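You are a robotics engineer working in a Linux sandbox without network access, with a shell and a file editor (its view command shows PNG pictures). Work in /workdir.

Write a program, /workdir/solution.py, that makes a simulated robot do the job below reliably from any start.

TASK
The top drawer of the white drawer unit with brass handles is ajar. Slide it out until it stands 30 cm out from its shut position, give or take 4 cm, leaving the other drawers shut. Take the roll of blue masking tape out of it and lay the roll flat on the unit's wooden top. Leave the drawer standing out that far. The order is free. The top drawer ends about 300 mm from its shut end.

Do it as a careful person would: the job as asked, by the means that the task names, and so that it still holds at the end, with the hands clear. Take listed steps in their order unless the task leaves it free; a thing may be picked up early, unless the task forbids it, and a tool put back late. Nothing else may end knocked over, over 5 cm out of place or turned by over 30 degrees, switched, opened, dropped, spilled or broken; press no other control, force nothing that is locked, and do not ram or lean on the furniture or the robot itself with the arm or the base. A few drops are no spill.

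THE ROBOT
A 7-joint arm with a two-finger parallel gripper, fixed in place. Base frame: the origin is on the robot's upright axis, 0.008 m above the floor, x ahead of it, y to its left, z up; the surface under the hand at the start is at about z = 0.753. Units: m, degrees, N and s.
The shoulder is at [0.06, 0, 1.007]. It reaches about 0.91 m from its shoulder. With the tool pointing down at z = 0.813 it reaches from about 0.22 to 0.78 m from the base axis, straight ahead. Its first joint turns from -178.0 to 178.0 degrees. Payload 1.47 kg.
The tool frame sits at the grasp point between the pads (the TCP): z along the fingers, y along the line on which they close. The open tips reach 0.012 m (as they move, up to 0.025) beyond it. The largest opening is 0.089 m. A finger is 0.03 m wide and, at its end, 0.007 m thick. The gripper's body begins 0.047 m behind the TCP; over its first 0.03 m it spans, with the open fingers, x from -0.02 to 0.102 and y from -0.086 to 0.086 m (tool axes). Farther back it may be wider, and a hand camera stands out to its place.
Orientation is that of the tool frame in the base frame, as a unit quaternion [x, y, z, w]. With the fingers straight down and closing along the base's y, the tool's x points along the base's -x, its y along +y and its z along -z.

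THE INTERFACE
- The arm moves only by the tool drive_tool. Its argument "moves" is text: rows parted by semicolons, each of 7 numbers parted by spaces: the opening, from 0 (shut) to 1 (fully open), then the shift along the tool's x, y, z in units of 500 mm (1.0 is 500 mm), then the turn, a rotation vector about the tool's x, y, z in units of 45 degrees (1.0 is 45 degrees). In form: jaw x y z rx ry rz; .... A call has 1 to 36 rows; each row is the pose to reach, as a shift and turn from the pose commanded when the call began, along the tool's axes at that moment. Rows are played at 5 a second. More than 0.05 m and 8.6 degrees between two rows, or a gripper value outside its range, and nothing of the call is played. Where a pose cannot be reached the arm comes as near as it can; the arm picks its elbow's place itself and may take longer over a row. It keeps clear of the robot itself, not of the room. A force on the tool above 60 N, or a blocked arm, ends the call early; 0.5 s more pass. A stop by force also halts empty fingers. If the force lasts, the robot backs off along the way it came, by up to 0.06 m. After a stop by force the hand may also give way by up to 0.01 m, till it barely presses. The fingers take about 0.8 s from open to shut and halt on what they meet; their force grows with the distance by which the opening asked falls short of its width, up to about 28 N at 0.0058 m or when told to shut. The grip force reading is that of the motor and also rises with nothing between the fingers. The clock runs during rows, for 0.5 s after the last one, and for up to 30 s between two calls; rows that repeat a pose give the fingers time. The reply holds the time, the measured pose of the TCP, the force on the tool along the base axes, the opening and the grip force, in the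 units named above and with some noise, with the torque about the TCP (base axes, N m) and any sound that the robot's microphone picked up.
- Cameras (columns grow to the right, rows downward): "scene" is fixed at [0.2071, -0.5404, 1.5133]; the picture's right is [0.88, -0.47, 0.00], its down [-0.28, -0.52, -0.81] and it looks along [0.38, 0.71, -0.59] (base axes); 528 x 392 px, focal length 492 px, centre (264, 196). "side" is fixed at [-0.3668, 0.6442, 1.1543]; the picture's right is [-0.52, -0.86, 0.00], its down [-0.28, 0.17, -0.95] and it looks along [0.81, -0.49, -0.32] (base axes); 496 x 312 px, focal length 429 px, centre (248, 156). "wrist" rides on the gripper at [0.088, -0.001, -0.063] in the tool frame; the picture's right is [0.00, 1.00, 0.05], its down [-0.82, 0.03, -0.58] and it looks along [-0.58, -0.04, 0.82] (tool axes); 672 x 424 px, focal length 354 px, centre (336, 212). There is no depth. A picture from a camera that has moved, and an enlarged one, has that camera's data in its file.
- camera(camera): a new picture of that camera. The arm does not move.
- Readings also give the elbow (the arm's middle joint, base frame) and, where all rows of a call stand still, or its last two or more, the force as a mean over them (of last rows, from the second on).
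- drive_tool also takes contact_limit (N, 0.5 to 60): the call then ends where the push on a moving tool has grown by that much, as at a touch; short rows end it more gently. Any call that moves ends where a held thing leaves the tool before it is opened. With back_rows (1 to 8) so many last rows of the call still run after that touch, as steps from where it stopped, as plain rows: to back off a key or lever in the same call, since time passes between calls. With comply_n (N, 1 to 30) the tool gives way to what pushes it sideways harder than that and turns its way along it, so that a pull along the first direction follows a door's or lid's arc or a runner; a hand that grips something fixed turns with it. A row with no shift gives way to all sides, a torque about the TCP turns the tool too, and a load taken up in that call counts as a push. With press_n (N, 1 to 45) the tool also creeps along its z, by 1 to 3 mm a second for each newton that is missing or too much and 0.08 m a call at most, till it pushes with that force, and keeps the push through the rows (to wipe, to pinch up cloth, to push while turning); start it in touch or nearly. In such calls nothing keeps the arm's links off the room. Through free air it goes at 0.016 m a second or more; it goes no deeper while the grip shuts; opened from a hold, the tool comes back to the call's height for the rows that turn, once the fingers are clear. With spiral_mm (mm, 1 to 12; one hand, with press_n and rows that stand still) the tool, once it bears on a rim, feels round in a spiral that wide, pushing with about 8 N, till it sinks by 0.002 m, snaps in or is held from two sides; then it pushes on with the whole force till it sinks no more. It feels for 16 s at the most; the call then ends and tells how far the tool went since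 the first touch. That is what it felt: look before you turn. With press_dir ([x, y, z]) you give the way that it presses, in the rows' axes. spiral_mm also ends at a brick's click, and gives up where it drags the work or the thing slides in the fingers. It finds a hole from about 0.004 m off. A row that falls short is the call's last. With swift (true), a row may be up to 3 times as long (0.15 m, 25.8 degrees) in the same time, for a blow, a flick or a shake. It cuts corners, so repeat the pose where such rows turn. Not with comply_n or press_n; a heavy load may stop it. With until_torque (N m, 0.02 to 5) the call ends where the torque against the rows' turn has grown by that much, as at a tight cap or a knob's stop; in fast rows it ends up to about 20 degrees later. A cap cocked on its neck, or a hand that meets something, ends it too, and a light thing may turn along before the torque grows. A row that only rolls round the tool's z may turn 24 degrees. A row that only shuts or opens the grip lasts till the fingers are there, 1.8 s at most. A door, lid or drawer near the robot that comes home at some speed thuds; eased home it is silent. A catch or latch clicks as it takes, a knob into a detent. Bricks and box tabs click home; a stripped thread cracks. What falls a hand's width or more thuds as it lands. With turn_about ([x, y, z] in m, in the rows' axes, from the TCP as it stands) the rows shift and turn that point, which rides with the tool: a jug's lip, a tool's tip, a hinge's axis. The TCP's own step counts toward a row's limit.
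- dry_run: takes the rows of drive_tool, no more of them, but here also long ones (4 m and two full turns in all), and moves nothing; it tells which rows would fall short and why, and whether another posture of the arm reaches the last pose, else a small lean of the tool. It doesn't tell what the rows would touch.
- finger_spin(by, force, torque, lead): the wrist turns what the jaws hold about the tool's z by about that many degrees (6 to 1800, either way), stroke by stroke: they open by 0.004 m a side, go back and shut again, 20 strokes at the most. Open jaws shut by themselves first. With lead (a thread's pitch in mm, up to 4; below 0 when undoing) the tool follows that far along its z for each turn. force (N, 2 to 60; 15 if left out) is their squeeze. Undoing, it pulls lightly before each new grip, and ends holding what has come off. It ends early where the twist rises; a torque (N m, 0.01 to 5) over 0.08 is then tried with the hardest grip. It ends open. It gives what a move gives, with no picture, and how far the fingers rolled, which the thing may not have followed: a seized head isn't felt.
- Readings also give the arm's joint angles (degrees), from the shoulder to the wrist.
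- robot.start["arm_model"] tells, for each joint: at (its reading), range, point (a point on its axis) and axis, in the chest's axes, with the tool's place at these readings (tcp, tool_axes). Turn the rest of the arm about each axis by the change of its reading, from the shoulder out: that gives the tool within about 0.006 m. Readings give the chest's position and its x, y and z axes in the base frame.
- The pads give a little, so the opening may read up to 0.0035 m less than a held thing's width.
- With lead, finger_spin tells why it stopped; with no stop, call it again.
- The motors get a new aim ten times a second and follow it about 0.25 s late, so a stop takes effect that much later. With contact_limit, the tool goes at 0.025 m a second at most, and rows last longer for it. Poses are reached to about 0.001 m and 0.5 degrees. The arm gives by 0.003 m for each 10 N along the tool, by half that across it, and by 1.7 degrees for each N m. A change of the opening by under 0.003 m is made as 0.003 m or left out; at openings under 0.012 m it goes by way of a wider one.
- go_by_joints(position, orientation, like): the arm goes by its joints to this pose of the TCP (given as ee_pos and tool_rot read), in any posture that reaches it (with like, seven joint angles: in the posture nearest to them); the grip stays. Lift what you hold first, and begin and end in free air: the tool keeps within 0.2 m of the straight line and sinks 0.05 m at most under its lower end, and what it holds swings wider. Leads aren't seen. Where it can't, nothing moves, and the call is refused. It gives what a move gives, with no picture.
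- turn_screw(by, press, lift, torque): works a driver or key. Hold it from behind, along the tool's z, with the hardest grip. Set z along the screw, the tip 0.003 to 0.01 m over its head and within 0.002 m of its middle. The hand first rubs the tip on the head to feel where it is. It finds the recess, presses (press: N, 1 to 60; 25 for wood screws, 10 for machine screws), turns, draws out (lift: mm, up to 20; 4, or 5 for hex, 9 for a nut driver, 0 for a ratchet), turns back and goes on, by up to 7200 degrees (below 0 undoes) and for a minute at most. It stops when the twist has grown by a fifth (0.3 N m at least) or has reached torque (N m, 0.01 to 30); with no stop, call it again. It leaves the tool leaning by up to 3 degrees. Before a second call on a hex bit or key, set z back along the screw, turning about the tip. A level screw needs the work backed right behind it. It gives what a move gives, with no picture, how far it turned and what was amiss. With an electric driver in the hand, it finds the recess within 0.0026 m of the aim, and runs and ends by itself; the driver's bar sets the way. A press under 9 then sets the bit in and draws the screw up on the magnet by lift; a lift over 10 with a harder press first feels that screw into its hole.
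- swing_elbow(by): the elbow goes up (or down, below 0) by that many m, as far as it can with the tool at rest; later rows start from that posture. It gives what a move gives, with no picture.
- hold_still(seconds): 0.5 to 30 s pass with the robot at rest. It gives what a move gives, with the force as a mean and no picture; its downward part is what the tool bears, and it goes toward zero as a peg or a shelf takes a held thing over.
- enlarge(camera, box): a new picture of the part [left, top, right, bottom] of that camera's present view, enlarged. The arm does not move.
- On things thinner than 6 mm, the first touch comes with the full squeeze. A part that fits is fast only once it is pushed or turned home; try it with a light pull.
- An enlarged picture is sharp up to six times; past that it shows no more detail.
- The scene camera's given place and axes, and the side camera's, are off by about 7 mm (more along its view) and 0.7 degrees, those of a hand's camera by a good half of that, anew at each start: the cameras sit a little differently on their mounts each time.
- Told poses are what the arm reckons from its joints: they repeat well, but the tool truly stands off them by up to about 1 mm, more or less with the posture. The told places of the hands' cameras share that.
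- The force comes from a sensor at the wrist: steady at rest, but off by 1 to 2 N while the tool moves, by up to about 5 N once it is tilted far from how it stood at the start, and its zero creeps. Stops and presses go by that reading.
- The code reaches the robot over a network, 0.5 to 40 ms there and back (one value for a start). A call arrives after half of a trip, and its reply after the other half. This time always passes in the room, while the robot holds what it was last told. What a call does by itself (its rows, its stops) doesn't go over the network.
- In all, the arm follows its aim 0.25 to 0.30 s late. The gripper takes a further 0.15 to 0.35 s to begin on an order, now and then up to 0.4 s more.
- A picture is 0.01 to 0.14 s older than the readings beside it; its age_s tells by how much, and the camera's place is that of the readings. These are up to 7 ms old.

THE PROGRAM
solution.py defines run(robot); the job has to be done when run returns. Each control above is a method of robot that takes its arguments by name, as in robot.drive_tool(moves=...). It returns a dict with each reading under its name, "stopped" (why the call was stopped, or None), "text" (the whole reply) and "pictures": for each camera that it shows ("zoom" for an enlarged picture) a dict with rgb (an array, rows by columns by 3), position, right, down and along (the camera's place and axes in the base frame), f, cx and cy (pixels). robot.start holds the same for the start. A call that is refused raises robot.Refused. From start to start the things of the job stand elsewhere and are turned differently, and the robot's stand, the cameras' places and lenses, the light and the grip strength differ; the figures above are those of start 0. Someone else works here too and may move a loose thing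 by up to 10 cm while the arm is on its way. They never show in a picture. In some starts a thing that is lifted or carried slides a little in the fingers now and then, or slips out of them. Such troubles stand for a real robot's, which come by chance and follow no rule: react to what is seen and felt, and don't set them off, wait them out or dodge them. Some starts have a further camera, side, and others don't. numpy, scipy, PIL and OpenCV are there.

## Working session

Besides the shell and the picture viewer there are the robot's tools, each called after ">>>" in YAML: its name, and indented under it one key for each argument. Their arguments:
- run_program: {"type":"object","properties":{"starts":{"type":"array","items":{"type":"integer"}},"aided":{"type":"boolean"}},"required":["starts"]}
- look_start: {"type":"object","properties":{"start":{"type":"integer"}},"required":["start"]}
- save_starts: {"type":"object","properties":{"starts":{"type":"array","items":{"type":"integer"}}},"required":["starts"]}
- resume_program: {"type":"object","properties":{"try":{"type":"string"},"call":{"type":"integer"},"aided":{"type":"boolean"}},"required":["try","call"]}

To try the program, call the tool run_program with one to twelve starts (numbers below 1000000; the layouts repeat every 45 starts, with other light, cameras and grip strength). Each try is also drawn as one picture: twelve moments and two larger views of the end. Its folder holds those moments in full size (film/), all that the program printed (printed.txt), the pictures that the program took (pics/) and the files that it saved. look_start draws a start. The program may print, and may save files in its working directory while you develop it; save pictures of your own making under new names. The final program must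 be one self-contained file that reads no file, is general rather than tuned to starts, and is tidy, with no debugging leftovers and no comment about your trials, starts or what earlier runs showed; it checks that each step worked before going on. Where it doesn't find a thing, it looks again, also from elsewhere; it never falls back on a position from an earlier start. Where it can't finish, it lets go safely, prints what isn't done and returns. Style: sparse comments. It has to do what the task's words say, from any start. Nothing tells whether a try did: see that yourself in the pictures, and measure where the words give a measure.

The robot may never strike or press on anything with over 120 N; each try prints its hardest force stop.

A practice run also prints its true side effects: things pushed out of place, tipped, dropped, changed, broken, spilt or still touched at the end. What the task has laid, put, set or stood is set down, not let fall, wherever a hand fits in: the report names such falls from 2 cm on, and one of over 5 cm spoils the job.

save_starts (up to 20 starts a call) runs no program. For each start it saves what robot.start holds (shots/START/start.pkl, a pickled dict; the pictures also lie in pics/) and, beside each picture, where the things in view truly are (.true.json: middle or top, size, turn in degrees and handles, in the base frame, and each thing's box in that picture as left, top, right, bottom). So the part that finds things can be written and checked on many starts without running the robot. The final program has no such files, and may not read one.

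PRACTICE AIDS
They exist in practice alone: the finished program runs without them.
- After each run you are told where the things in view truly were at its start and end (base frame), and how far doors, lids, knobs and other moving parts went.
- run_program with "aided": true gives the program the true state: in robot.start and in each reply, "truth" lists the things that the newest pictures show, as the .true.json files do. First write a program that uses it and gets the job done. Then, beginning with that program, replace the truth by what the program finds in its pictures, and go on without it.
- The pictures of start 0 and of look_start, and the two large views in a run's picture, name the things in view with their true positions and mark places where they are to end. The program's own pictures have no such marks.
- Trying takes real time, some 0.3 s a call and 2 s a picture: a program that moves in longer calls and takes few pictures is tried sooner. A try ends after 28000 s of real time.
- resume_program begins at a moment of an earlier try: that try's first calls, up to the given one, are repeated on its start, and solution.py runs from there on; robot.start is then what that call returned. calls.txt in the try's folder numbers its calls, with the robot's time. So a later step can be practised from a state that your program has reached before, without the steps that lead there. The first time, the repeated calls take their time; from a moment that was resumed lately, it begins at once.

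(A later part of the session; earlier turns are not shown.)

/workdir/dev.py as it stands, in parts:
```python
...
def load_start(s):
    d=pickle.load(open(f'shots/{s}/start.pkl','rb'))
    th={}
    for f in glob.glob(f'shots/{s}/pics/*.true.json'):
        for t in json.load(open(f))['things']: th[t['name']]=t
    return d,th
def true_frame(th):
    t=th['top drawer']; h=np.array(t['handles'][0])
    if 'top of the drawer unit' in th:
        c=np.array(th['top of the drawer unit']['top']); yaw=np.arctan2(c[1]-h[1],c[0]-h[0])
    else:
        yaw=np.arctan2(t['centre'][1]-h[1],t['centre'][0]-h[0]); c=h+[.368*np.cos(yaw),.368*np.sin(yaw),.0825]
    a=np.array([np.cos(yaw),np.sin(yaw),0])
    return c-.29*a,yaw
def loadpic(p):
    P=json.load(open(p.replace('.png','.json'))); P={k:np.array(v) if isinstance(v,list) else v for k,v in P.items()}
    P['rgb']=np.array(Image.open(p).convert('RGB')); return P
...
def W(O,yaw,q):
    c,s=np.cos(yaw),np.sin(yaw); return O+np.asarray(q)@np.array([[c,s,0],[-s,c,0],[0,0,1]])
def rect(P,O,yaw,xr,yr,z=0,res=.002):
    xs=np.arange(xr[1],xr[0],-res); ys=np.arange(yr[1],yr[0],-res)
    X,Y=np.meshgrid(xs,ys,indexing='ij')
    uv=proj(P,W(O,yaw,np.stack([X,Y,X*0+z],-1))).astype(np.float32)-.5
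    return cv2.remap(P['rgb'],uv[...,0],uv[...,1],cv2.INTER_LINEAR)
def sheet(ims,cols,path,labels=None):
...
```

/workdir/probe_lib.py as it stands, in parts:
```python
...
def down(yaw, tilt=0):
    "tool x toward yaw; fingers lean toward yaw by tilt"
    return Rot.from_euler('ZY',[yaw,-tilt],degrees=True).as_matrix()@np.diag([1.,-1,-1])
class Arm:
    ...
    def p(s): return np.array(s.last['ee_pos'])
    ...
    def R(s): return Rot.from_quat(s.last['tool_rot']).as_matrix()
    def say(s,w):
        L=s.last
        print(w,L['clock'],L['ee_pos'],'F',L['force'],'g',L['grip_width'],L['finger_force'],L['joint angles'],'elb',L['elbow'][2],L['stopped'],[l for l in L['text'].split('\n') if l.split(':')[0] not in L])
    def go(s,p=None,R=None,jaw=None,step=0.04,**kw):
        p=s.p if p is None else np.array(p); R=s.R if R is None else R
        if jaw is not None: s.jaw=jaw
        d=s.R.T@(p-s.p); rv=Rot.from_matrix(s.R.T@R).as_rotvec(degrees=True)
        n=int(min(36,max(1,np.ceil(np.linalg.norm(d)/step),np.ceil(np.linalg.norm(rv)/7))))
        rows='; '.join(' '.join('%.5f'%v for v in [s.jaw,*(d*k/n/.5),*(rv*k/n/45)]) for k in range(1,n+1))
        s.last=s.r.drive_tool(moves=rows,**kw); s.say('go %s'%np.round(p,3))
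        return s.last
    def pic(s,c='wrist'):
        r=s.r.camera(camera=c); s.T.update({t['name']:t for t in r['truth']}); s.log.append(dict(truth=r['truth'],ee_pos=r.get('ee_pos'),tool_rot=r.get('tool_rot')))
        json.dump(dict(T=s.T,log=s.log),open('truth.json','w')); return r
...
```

View /workdir/pics/w.png

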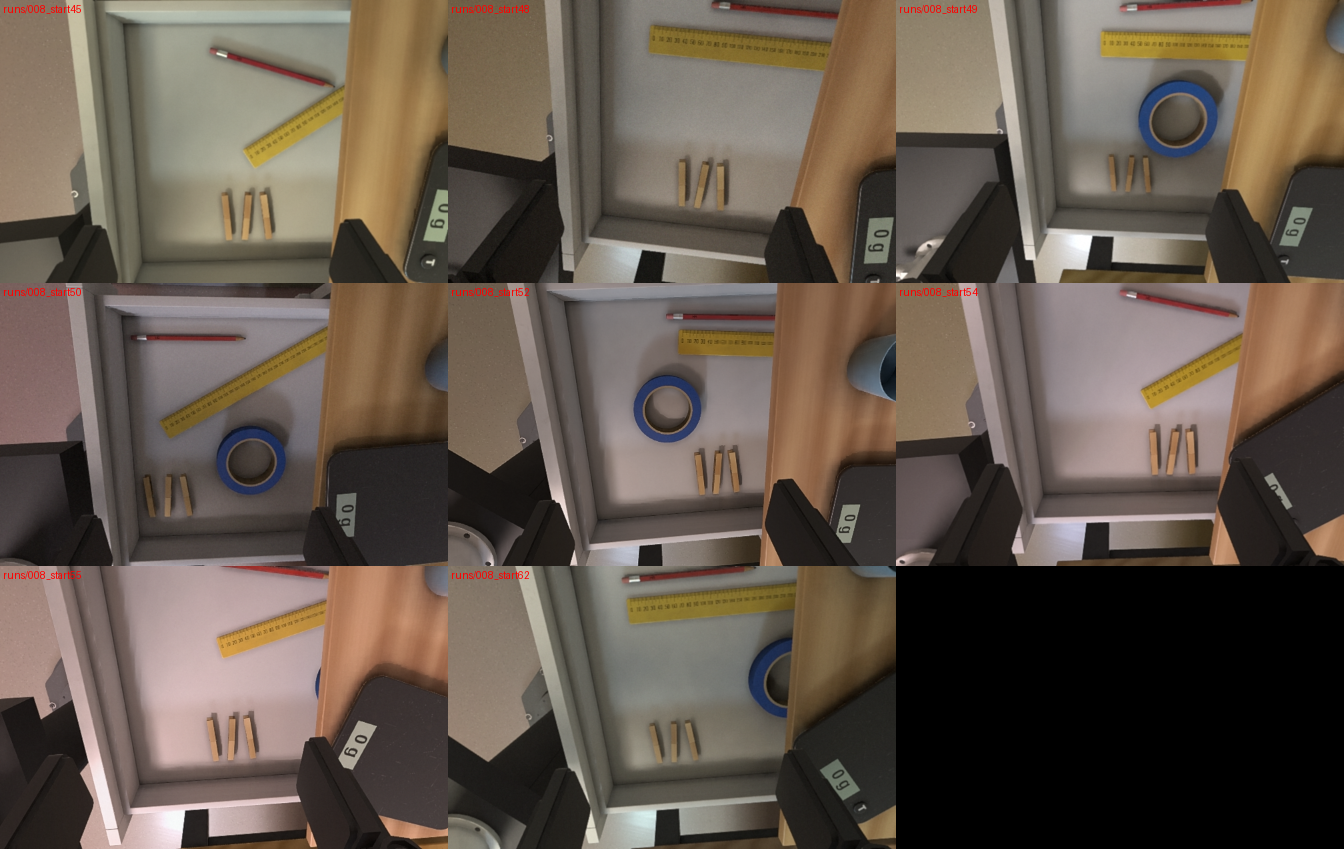

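```bash
cd /workdir; cat > t5.py <<'E'
from dev import *
ims=[];L=[]
for s in (2,3,9,14,17,18,19,22):
    d,th=load_start(s); O,yaw=true_frame(th)
    P=d['pictures']['scene']
    im=rect(P,np.array([0,0,.74]),0,(-.3,.5),(-.3,.4),res=.002)
    im=np.clip(255*(im/255.)**.55,0,255).astype(np.uint8)
    for x in np.arange(-.2,.31,.1):
        for y in np.arange(-.2,.21,.1): cv2.circle(im,(int((.4-y)/.002),int((.5-x)/.002)),1,(0,255,0))
    pts=W(O,yaw,[[0,-.223,0],[-.47,-.223,0],[-.47,.223,0]])
    cv2.polylines(im,[np.int32([((.4-p[1])/.002,(.5-p[0])/.002) for p in pts])],False,(255,0,0))
    ims.append(im);L.append(s)
sheet(ims,4,'pics/w.png',L)
E
python3 t5.py
```

```text
(no output)
```

View /workdir/pics/w.png

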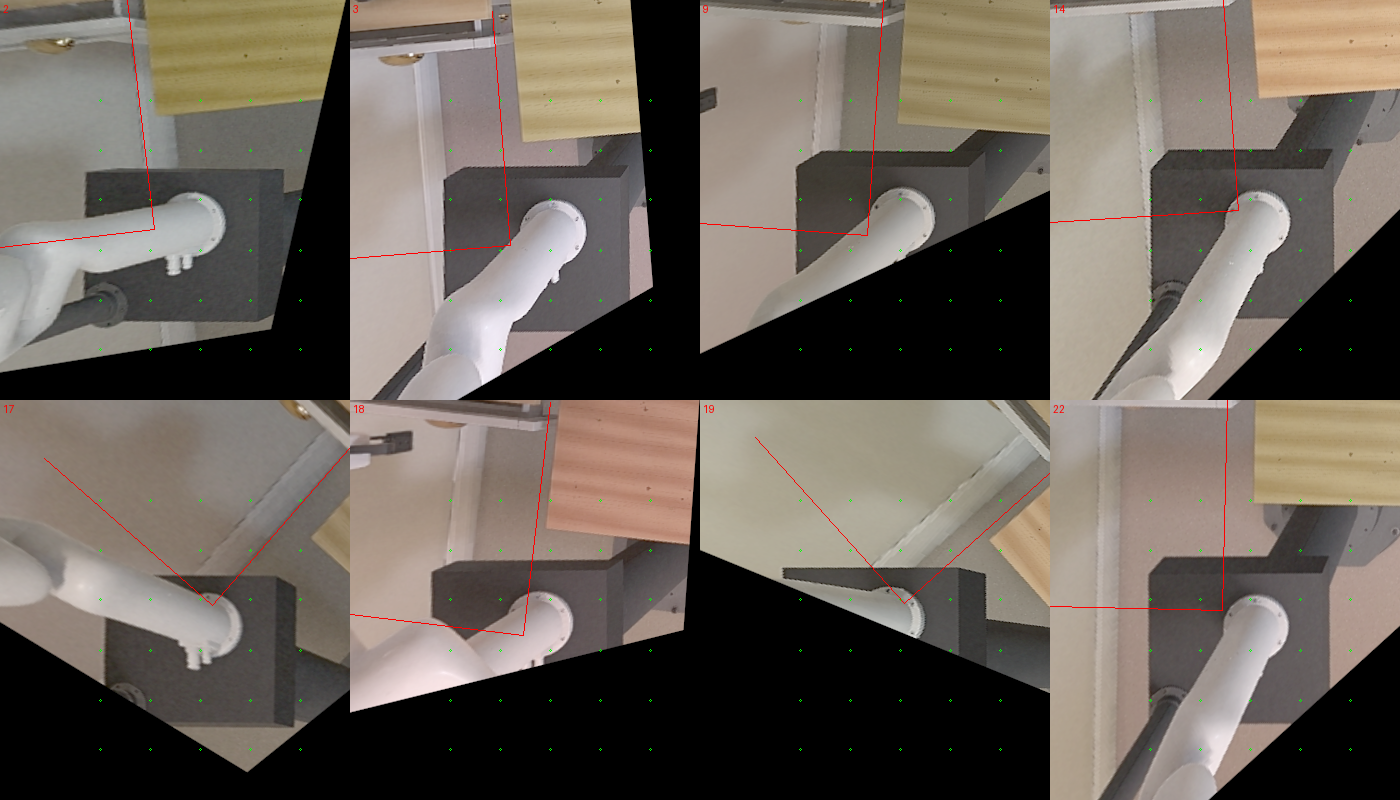

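```bash
cd /workdir; cat probe_lib.py - > solution.py <<'E'
def run(robot):
    import sys
    out=sys.stdout; sys.stdout=open('log.txt','w')
    A=Arm(robot); W,yaw=true_frame(A.T)
    U=lambda p: np.round([(np.array(p)-W(0,0,0))@(W(*e)-W(0,0,0)) for e in np.eye(3)],3)
    A.go(R=A.R@Rot.from_euler('z',-A.last['joint angles'][6],degrees=True).as_matrix())
    A.last=robot.swing_elbow(by=0.2); A.say('swing')
    G=down(yaw+90)
    A.go(W(-.046,.1,.12),G,jaw=.5)
    A.go(W(-.046,.1,.03),G,jaw=.5)
    A.go(W(-.046,.1,-.018),G,contact_limit=6)
    r=A.go(jaw=0)
    r=A.go(W(-.28,.1,-.018),G,step=.012)
    r=A.go(W(-.45,.1,-.018),G,step=.005,contact_limit=10); print(U(A.p),r['force'],r['stopped'],r['grip_width'],r['joint angles'],file=out)
    A.go(jaw=.5)
    A.go(A.p+[0,0,.15],G); A.pic()
    a=W(1,0,0)-W(0,0,0); b=W(0,1,0)-W(0,0,0)
    A.go(W(-.2,.03,.08),Rot.from_rotvec(-b*.4).as_matrix()@down(yaw+90,15),jaw=1); A.pic()
    t=A.T.get('masking tape'); print('tape',t and (U(t['centre']),t['size']),file=out)
    A.pic('scene');A.pic('side')
    sys.stdout.close(); sys.stdout=out
E
```

```text
(no output)
```

>>> run_program:
  starts: [0,3,9]
  aided: true

```text
start 0: the program ran to its end; ended at 28 s after 15 calls; force stops 0; side effects: none; picture: runs/009_start0/film.png
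truly, at the start (base frame, m): top drawer middle [0.67, 0.253, 0.677], slid to 0.06 (shut 0.0, open 0.475); top of the drawer unit top [0.802, 0.239, 0.771], turned -96.0 degrees; turntable switch middle [0.52, -0.15, 0.772], turned to -7.0 degrees (shut -7.0, open 7.0); turntable platter middle [0.627, -0.16, 0.787], turned to 0.0 degrees (shut 0.0, open 360.0); display turntable middle [0.623, -0.16, 0.767], turned -96.0 degrees; kitchen scale tare button middle [0.599, 0.16, 0.79], slid to -0.0 (shut 0.0, open 0.002); left turret hatch middle [0.645, -0.372, 0.821], turned to -0.0 degrees (shut 0.0, open 110.0); right turret hatch middle [0.628, -0.399, 0.821], turned to -0.0 degrees (shut 0.0, open 110.0); tank turret middle [0.64, -0.387, 0.81], turned to -0.0 degrees (shut 0.0, open 90.0); model tank middle [0.64, -0.388, 0.774], turned -34.0 degrees; kitchen scale middle [0.694, 0.196, 0.779], turned -102.0 degrees; UV key middle [0.813, -0.199, 0.792], slid to -0.0 (shut 0.0, open 0.002)
truly, at the end (base frame, m): top drawer middle [0.392, 0.28, 0.677], slid to 0.339 (shut 0.0, open 0.475); masking tape middle [0.577, 0.177, 0.678], turned 82.0 degrees; top of the drawer unit top [0.802, 0.239, 0.771], turned -96.0 degrees; pencil middle [0.425, 0.397, 0.669], turned -22.0 degrees; clothes peg's jaw middle [0.338, 0.178, 0.675], turned to -0.0 degrees (shut 0.0, open 14.0); clothes peg middle [0.338, 0.185, 0.668], turned -91.0 degrees; clothes peg's jaw middle [0.367, 0.175, 0.675], turned to -0.0 degrees (shut 0.0, open 14.0); clothes peg middle [0.368, 0.182, 0.668], turned -100.0 degrees; clothes peg's jaw middle [0.398, 0.172, 0.675], turned to -0.0 degrees (shut 0.0, open 14.0); clothes peg middle [0.398, 0.179, 0.668], turned -88.0 degrees; ruler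 middle [0.521, 0.342, 0.666], turned 27.0 degrees; kitchen scale tare button middle [0.599, 0.16, 0.79], slid to -0.0 (shut 0.0, open 0.002); weighing cup middle [0.646, 0.386, 0.796], turned -96.0 degrees; kitchen scale middle [0.694, 0.196, 0.779], turned -102.0 degrees
truly, parts that move: top drawer slides from 0 (shut) to 475 (open) mm: 60 at the start, 60 to 339.1 on the way, 339 at the end; turntable switch turns from -7 (shut) to 7 (open) degrees: -7 at the start, -7 to -7 on the way, -7 at the end; turntable platter turns from 0 (shut) to 360 (open) degrees: 0 at the start, 0 to 0 on the way, 0 at the end; kitchen scale tare button slides from 0 (shut) to 2 (open) mm: -0 at the start, -0 to -0 on the way, -0 at the end; left turret hatch turns from 0 (shut) to 110 (open) degrees: -0 at the start, -0 to -0 on the way, -0 at the end; right turret hatch turns from 0 (shut) to 110 (open) degrees: -0 at the start, -0 to -0 on the way, -0 at the end; tank turret turns from 0 (shut) to 90 (open) degrees: -0 at the start, -0 to -0 on the way, -0 at the end; UV key slides from 0 (shut) to 2 (open) mm: -0 at the start, -0 to -0 on the way, -0 at the end
[-0.324  0.099 -0.018] [0.6, -2.0, -0.2] stopped in row 11: the force on the tool changed by as much as was asked; the commanded pose now lies on the row's line, as far along as the tool got 0.018 [33.4, 19.6, 34.8, 137.7, -24.2, 28.4, 4.1]
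tape (array([ 0.072, -0.084, -0.093]), [0.121, 0.121, 0.027])

start 3: the program ran to its end; ended at 23 s after 15 calls; force stops 0; side effects: none; picture: runs/009_start3/film.png
truly, at the start (base frame, m): top drawer middle [0.616, 0.349, 0.692], slid to 0.06 (shut 0.0, open 0.475); top of the drawer unit top [0.749, 0.359, 0.785], turned -86.0 degrees
truly, at the end (base frame, m): top drawer middle [0.363, 0.329, 0.692], slid to 0.3144 (shut 0.0, open 0.475); masking tape middle [0.586, 0.331, 0.692], turned -80.0 degrees; top of the drawer unit top [0.749, 0.359, 0.785], turned -86.0 degrees; clothes peg's jaw middle [0.324, 0.219, 0.69], turned to -0.0 degrees (shut 0.0, open 14.0); clothes peg middle [0.323, 0.226, 0.683], turned -81.0 degrees; clothes peg's jaw middle [0.353, 0.221, 0.69], turned to -0.0 degrees (shut 0.0, open 14.0); clothes peg middle [0.352, 0.228, 0.683], turned -90.0 degrees; clothes peg's jaw middle [0.384, 0.224, 0.69], turned to -0.0 degrees (shut 0.0, open 14.0); ruler middle [0.407, 0.438, 0.681], turned 3.0 degrees; clothes peg middle [0.382, 0.23, 0.683], turned -78.0 degrees; pencil middle [0.403, 0.487, 0.684], turned 4.0 degrees; weighing cup middle [0.568, 0.443, 0.811], turned -67.0 degrees; kitchen scale tare button middle [0.569, 0.208, 0.804], slid to -0.0 (shut 0.0, open 0.002); kitchen scale middle [0.636, 0.285, 0.794], turned -74.0 degrees; model grit tub lid middle [0.676, 0.476, 0.84], turned -39.0 degrees; model grit tub middle [0.678, 0.478, 0.813], turned -39.0 degrees
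truly, parts that move: top drawer slides from 0 (shut) to 475 (open) mm: 60 at the start, 60 to 314.5 on the way, 314.4 at the end; kitchen scale tare button slides from 0 (shut) to 2 (open) mm: -0 at the start, -0 to -0 on the way, -0 at the end; clothes peg's jaw turns from 0 (shut) to 14 (open) degrees: -0 at the start, -0 to -0 on the way, -0 at the end; second drawer slides from 0 (shut) to 475 (open) mm: 0 at the start, 0 to 0 on the way, 0 at the end; third drawer slides from 0 (shut) to 475 (open) mm: 0 at the start, 0 to 0 on the way, 0 at the end; clothes peg's jaw turns from 0 (shut) to 14 (open) degrees: -0 at the start, -0 to -0 on the way, -0 at the end; clothes peg's jaw turns from 0 (shut) to 14 (open) degrees: -0 at the start, -0 to -0 on the way, -0 at the end; clothes peg's jaw turns from 0 (shut) to 14 (open) degrees: -0 at the start, -0 to -0 on the way, -0 at the end
[-0.3    0.099 -0.019] [1.1, -1.4, 1.7] stopped in row 7: the force on the tool changed by as much as was asked; the commanded pose now lies on the row's line, as far along as the tool got 0.0179 [73.4, 13.5, 3.8, 138.6, -2.5, 28.3, -15.1]
tape (array([ 0.125, -0.016, -0.093]), [0.106, 0.106, 0.024])

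start 9: the program ran to its end; ended at 25 s after 15 calls; force stops 0; side effects: none; picture: runs/009_start9/film.png
truly, at the start (base frame, m): top drawer middle [0.671, 0.245, 0.684], slid to 0.06 (shut 0.0, open 0.475); top of the drawer unit top [0.803, 0.236, 0.777], turned -94.0 degrees; kitchen scale tare button middle [0.588, 0.105, 0.796], slid to -0.0 (shut 0.0, open 0.002); kitchen scale middle [0.632, 0.197, 0.786], turned -58.0 degrees; weighing cup middle [0.642, 0.377, 0.802], turned -94.0 degrees; turntable switch middle [0.533, -0.162, 0.778], turned to -7.0 degrees (shut -7.0, open 7.0)
truly, at the end (base frame, m): top drawer middle [0.386, 0.264, 0.684], slid to 0.3455 (shut 0.0, open 0.475); masking tape middle [0.622, 0.219, 0.684], turned 40.0 degrees; top of the drawer unit top [0.803, 0.236, 0.777], turned -94.0 degrees; pencil middle [0.427, 0.38, 0.675], turned -14.0 degrees; clothes peg's jaw middle [0.386, 0.157, 0.682], turned to -0.0 degrees (shut 0.0, open 14.0); clothes peg middle [0.386, 0.164, 0.675], turned -89.0 degrees; clothes peg's jaw middle [0.415, 0.155, 0.682], turned to -0.0 degrees (shut 0.0, open 14.0); clothes peg middle [0.416, 0.162, 0.675], turned -98.0 degrees; clothes peg's jaw middle [0.446, 0.153, 0.682], turned to -0.0 degrees (shut 0.0, open 14.0); clothes peg middle [0.446, 0.16, 0.675], turned -86.0 degrees; ruler middle [0.52, 0.32, 0.673], turned 25.0 degrees; kitchen scale middle [0.632, 0.197, 0.786], turned -58.0 degrees; kitchen scale tare button middle [0.588, 0.105, 0.796], slid to -0.0 (shut 0.0, open 0.002); weighing cup middle [0.642, 0.377, 0.802], turned -94.0 degrees
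truly, parts that move: top drawer slides from 0 (shut) to 475 (open) mm: 60 at the start, 60 to 345.7 on the way, 345.5 at the end; kitchen scale tare button slides from 0 (shut) to 2 (open) mm: -0 at the start, -0 to -0 on the way, -0 at the end; turntable switch turns from -7 (shut) to 7 (open) degrees: -7 at the start, -7 to -7 on the way, -7 at the end; third drawer slides from 0 (shut) to 475 (open) mm: 0 at the start, 0 to 0 on the way, 0 at the end; clothes peg's jaw turns from 0 (shut) to 14 (open) degrees: -0 at the start, -0 to -0 on the way, -0 at the end; clothes peg's jaw turns from 0 (shut) to 14 (open) degrees: -0 at the start, -0 to -0 on the way, -0 at the end; clothes peg's jaw turns from 0 (shut) to 14 (open) degrees: -0 at the start, -0 to -0 on the way, -0 at the end
[-0.331  0.1   -0.018] [0.6, -1.0, -0.1] stopped in row 13: the force on the tool changed by as much as was asked; the commanded pose now lies on the row's line, as far along as the tool got 0.0179 [71.5, 11.4, -0.5, 143.9, -0.6, 24.6, -14.5]
tape (array([ 0.111, -0.029, -0.093]), [0.113, 0.113, 0.025])
```

```bash
cd /workdir; cat > t6.py <<'E'
from dev import *
ims=[];L=[]
for r in sorted(glob.glob('runs/009_*'))[:2]:
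    fs=sorted(glob.glob(f'{r}/pics/*.png'))[3:]
    for f in fs[1:]:
        if 'wrist' in f or ('side' in f): ims.append(loadpic(f)['rgb']);L.append(f)
sheet(ims,2,'pics/w.png',L)
E
python3 t6.py
```

```text
(no output)
```

View /workdir/pics/w.png

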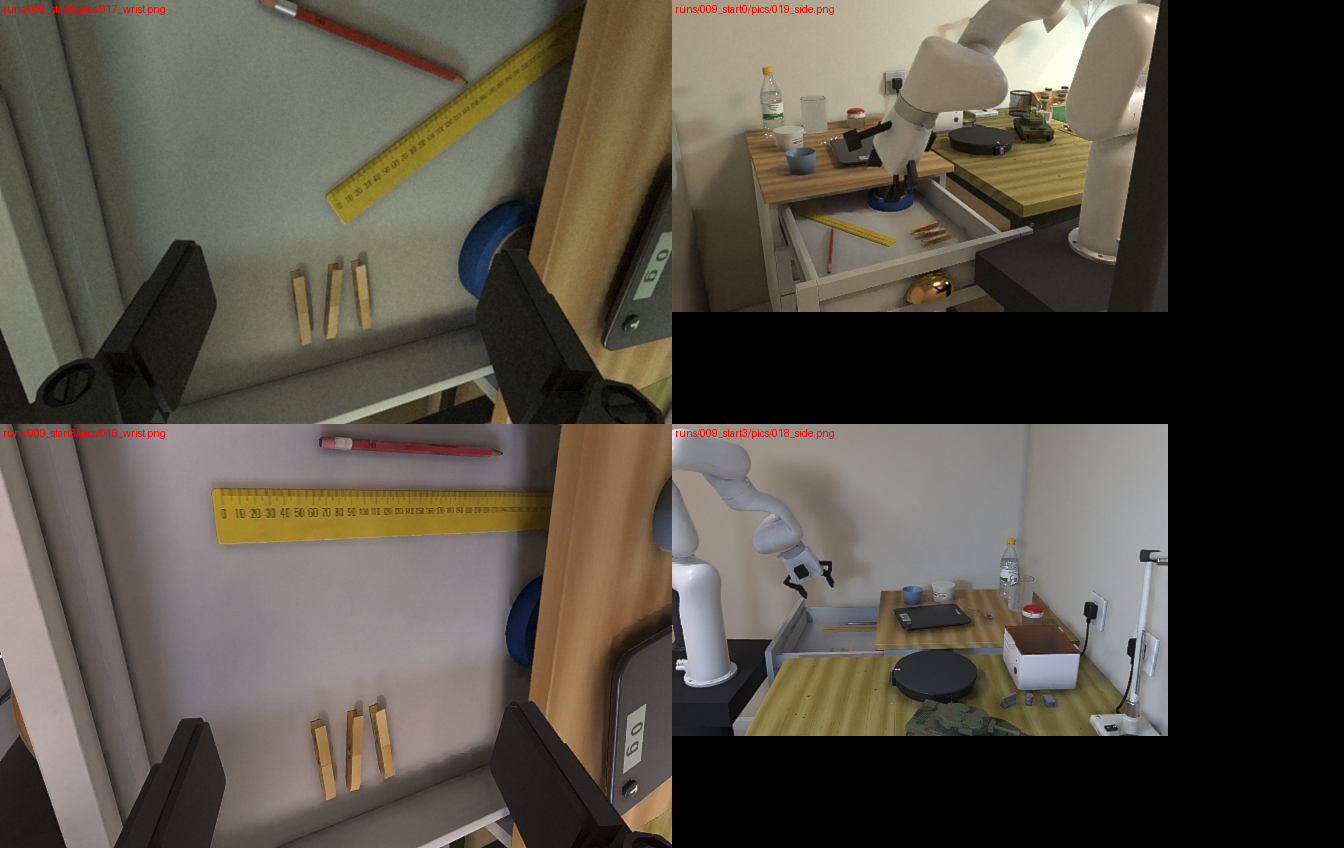

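```bash
cd /workdir
cat probe_lib.py - > solution.py <<'E'
def run(robot):
    import sys
    out=sys.stdout; sys.stdout=open('log.txt','w')
    A=Arm(robot); W,yaw=true_frame(A.T)
    U=lambda p: np.round([(np.array(p)-W(0,0,0))@(W(*e)-W(0,0,0)) for e in np.eye(3)],3)
    A.go(R=A.R@Rot.from_euler('z',-A.last['joint angles'][6],degrees=True).as_matrix())
    A.last=robot.swing_elbow(by=0.2); A.say('swing')
    G=down(yaw+90)
    A.go(W(-.06,0,.30),down(yaw,35)); A.pic()
    A.go(W(.12,.06,.27),down(yaw+15,35)); A.pic()
    A.go(W(.24,-.1,.22),down(yaw,42)); A.pic()
    A.go(W(-.0,.0,.2),down(yaw+90,10)); A.pic()
    A.go(W(-.046,.06,.03),G,jaw=.5); A.pic()
    A.go(W(-.046,.06,-.018),G,contact_limit=6)
    r=A.go(jaw=0)
    def free(o):
        P=np.array([W(.005-o-(.033 if abs(y)<.05 else 0),y,0) for y in np.linspace(-.228,.228,40)])
        return not ((P[:,0]<.17)&(P[:,1]>-.115)&(P[:,1]<.22)).any()
    o=max(o for o in np.arange(.25,.47,.002) if free(o))-.01
    r=A.go(W(.014-o,.06,-.018),G,step=.012)
    r=A.go(W(.014-o-.06,.06,-.018),G,step=.005,contact_limit=12); print('pred',round(o+.01,3),'got',.014-U(A.p)[0],file=out)
    A.go(jaw=.5)
    A.go(A.p+[0,0,.08],G)
    A.go(W(-.16,.0,.06),down(yaw+170,-25),jaw=1); A.pic()
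    t=A.T.get('masking tape'); print('tape',t and (U(t['centre']),t['size']),file=out)
    A.go(W(-.14,.03,.2),down(yaw+90,15),jaw=1); A.pic()
    A.go(W(-.3,.1,.2),down(yaw,0))
    sys.stdout.close(); sys.stdout=out
E
```

```text
(no output)
```

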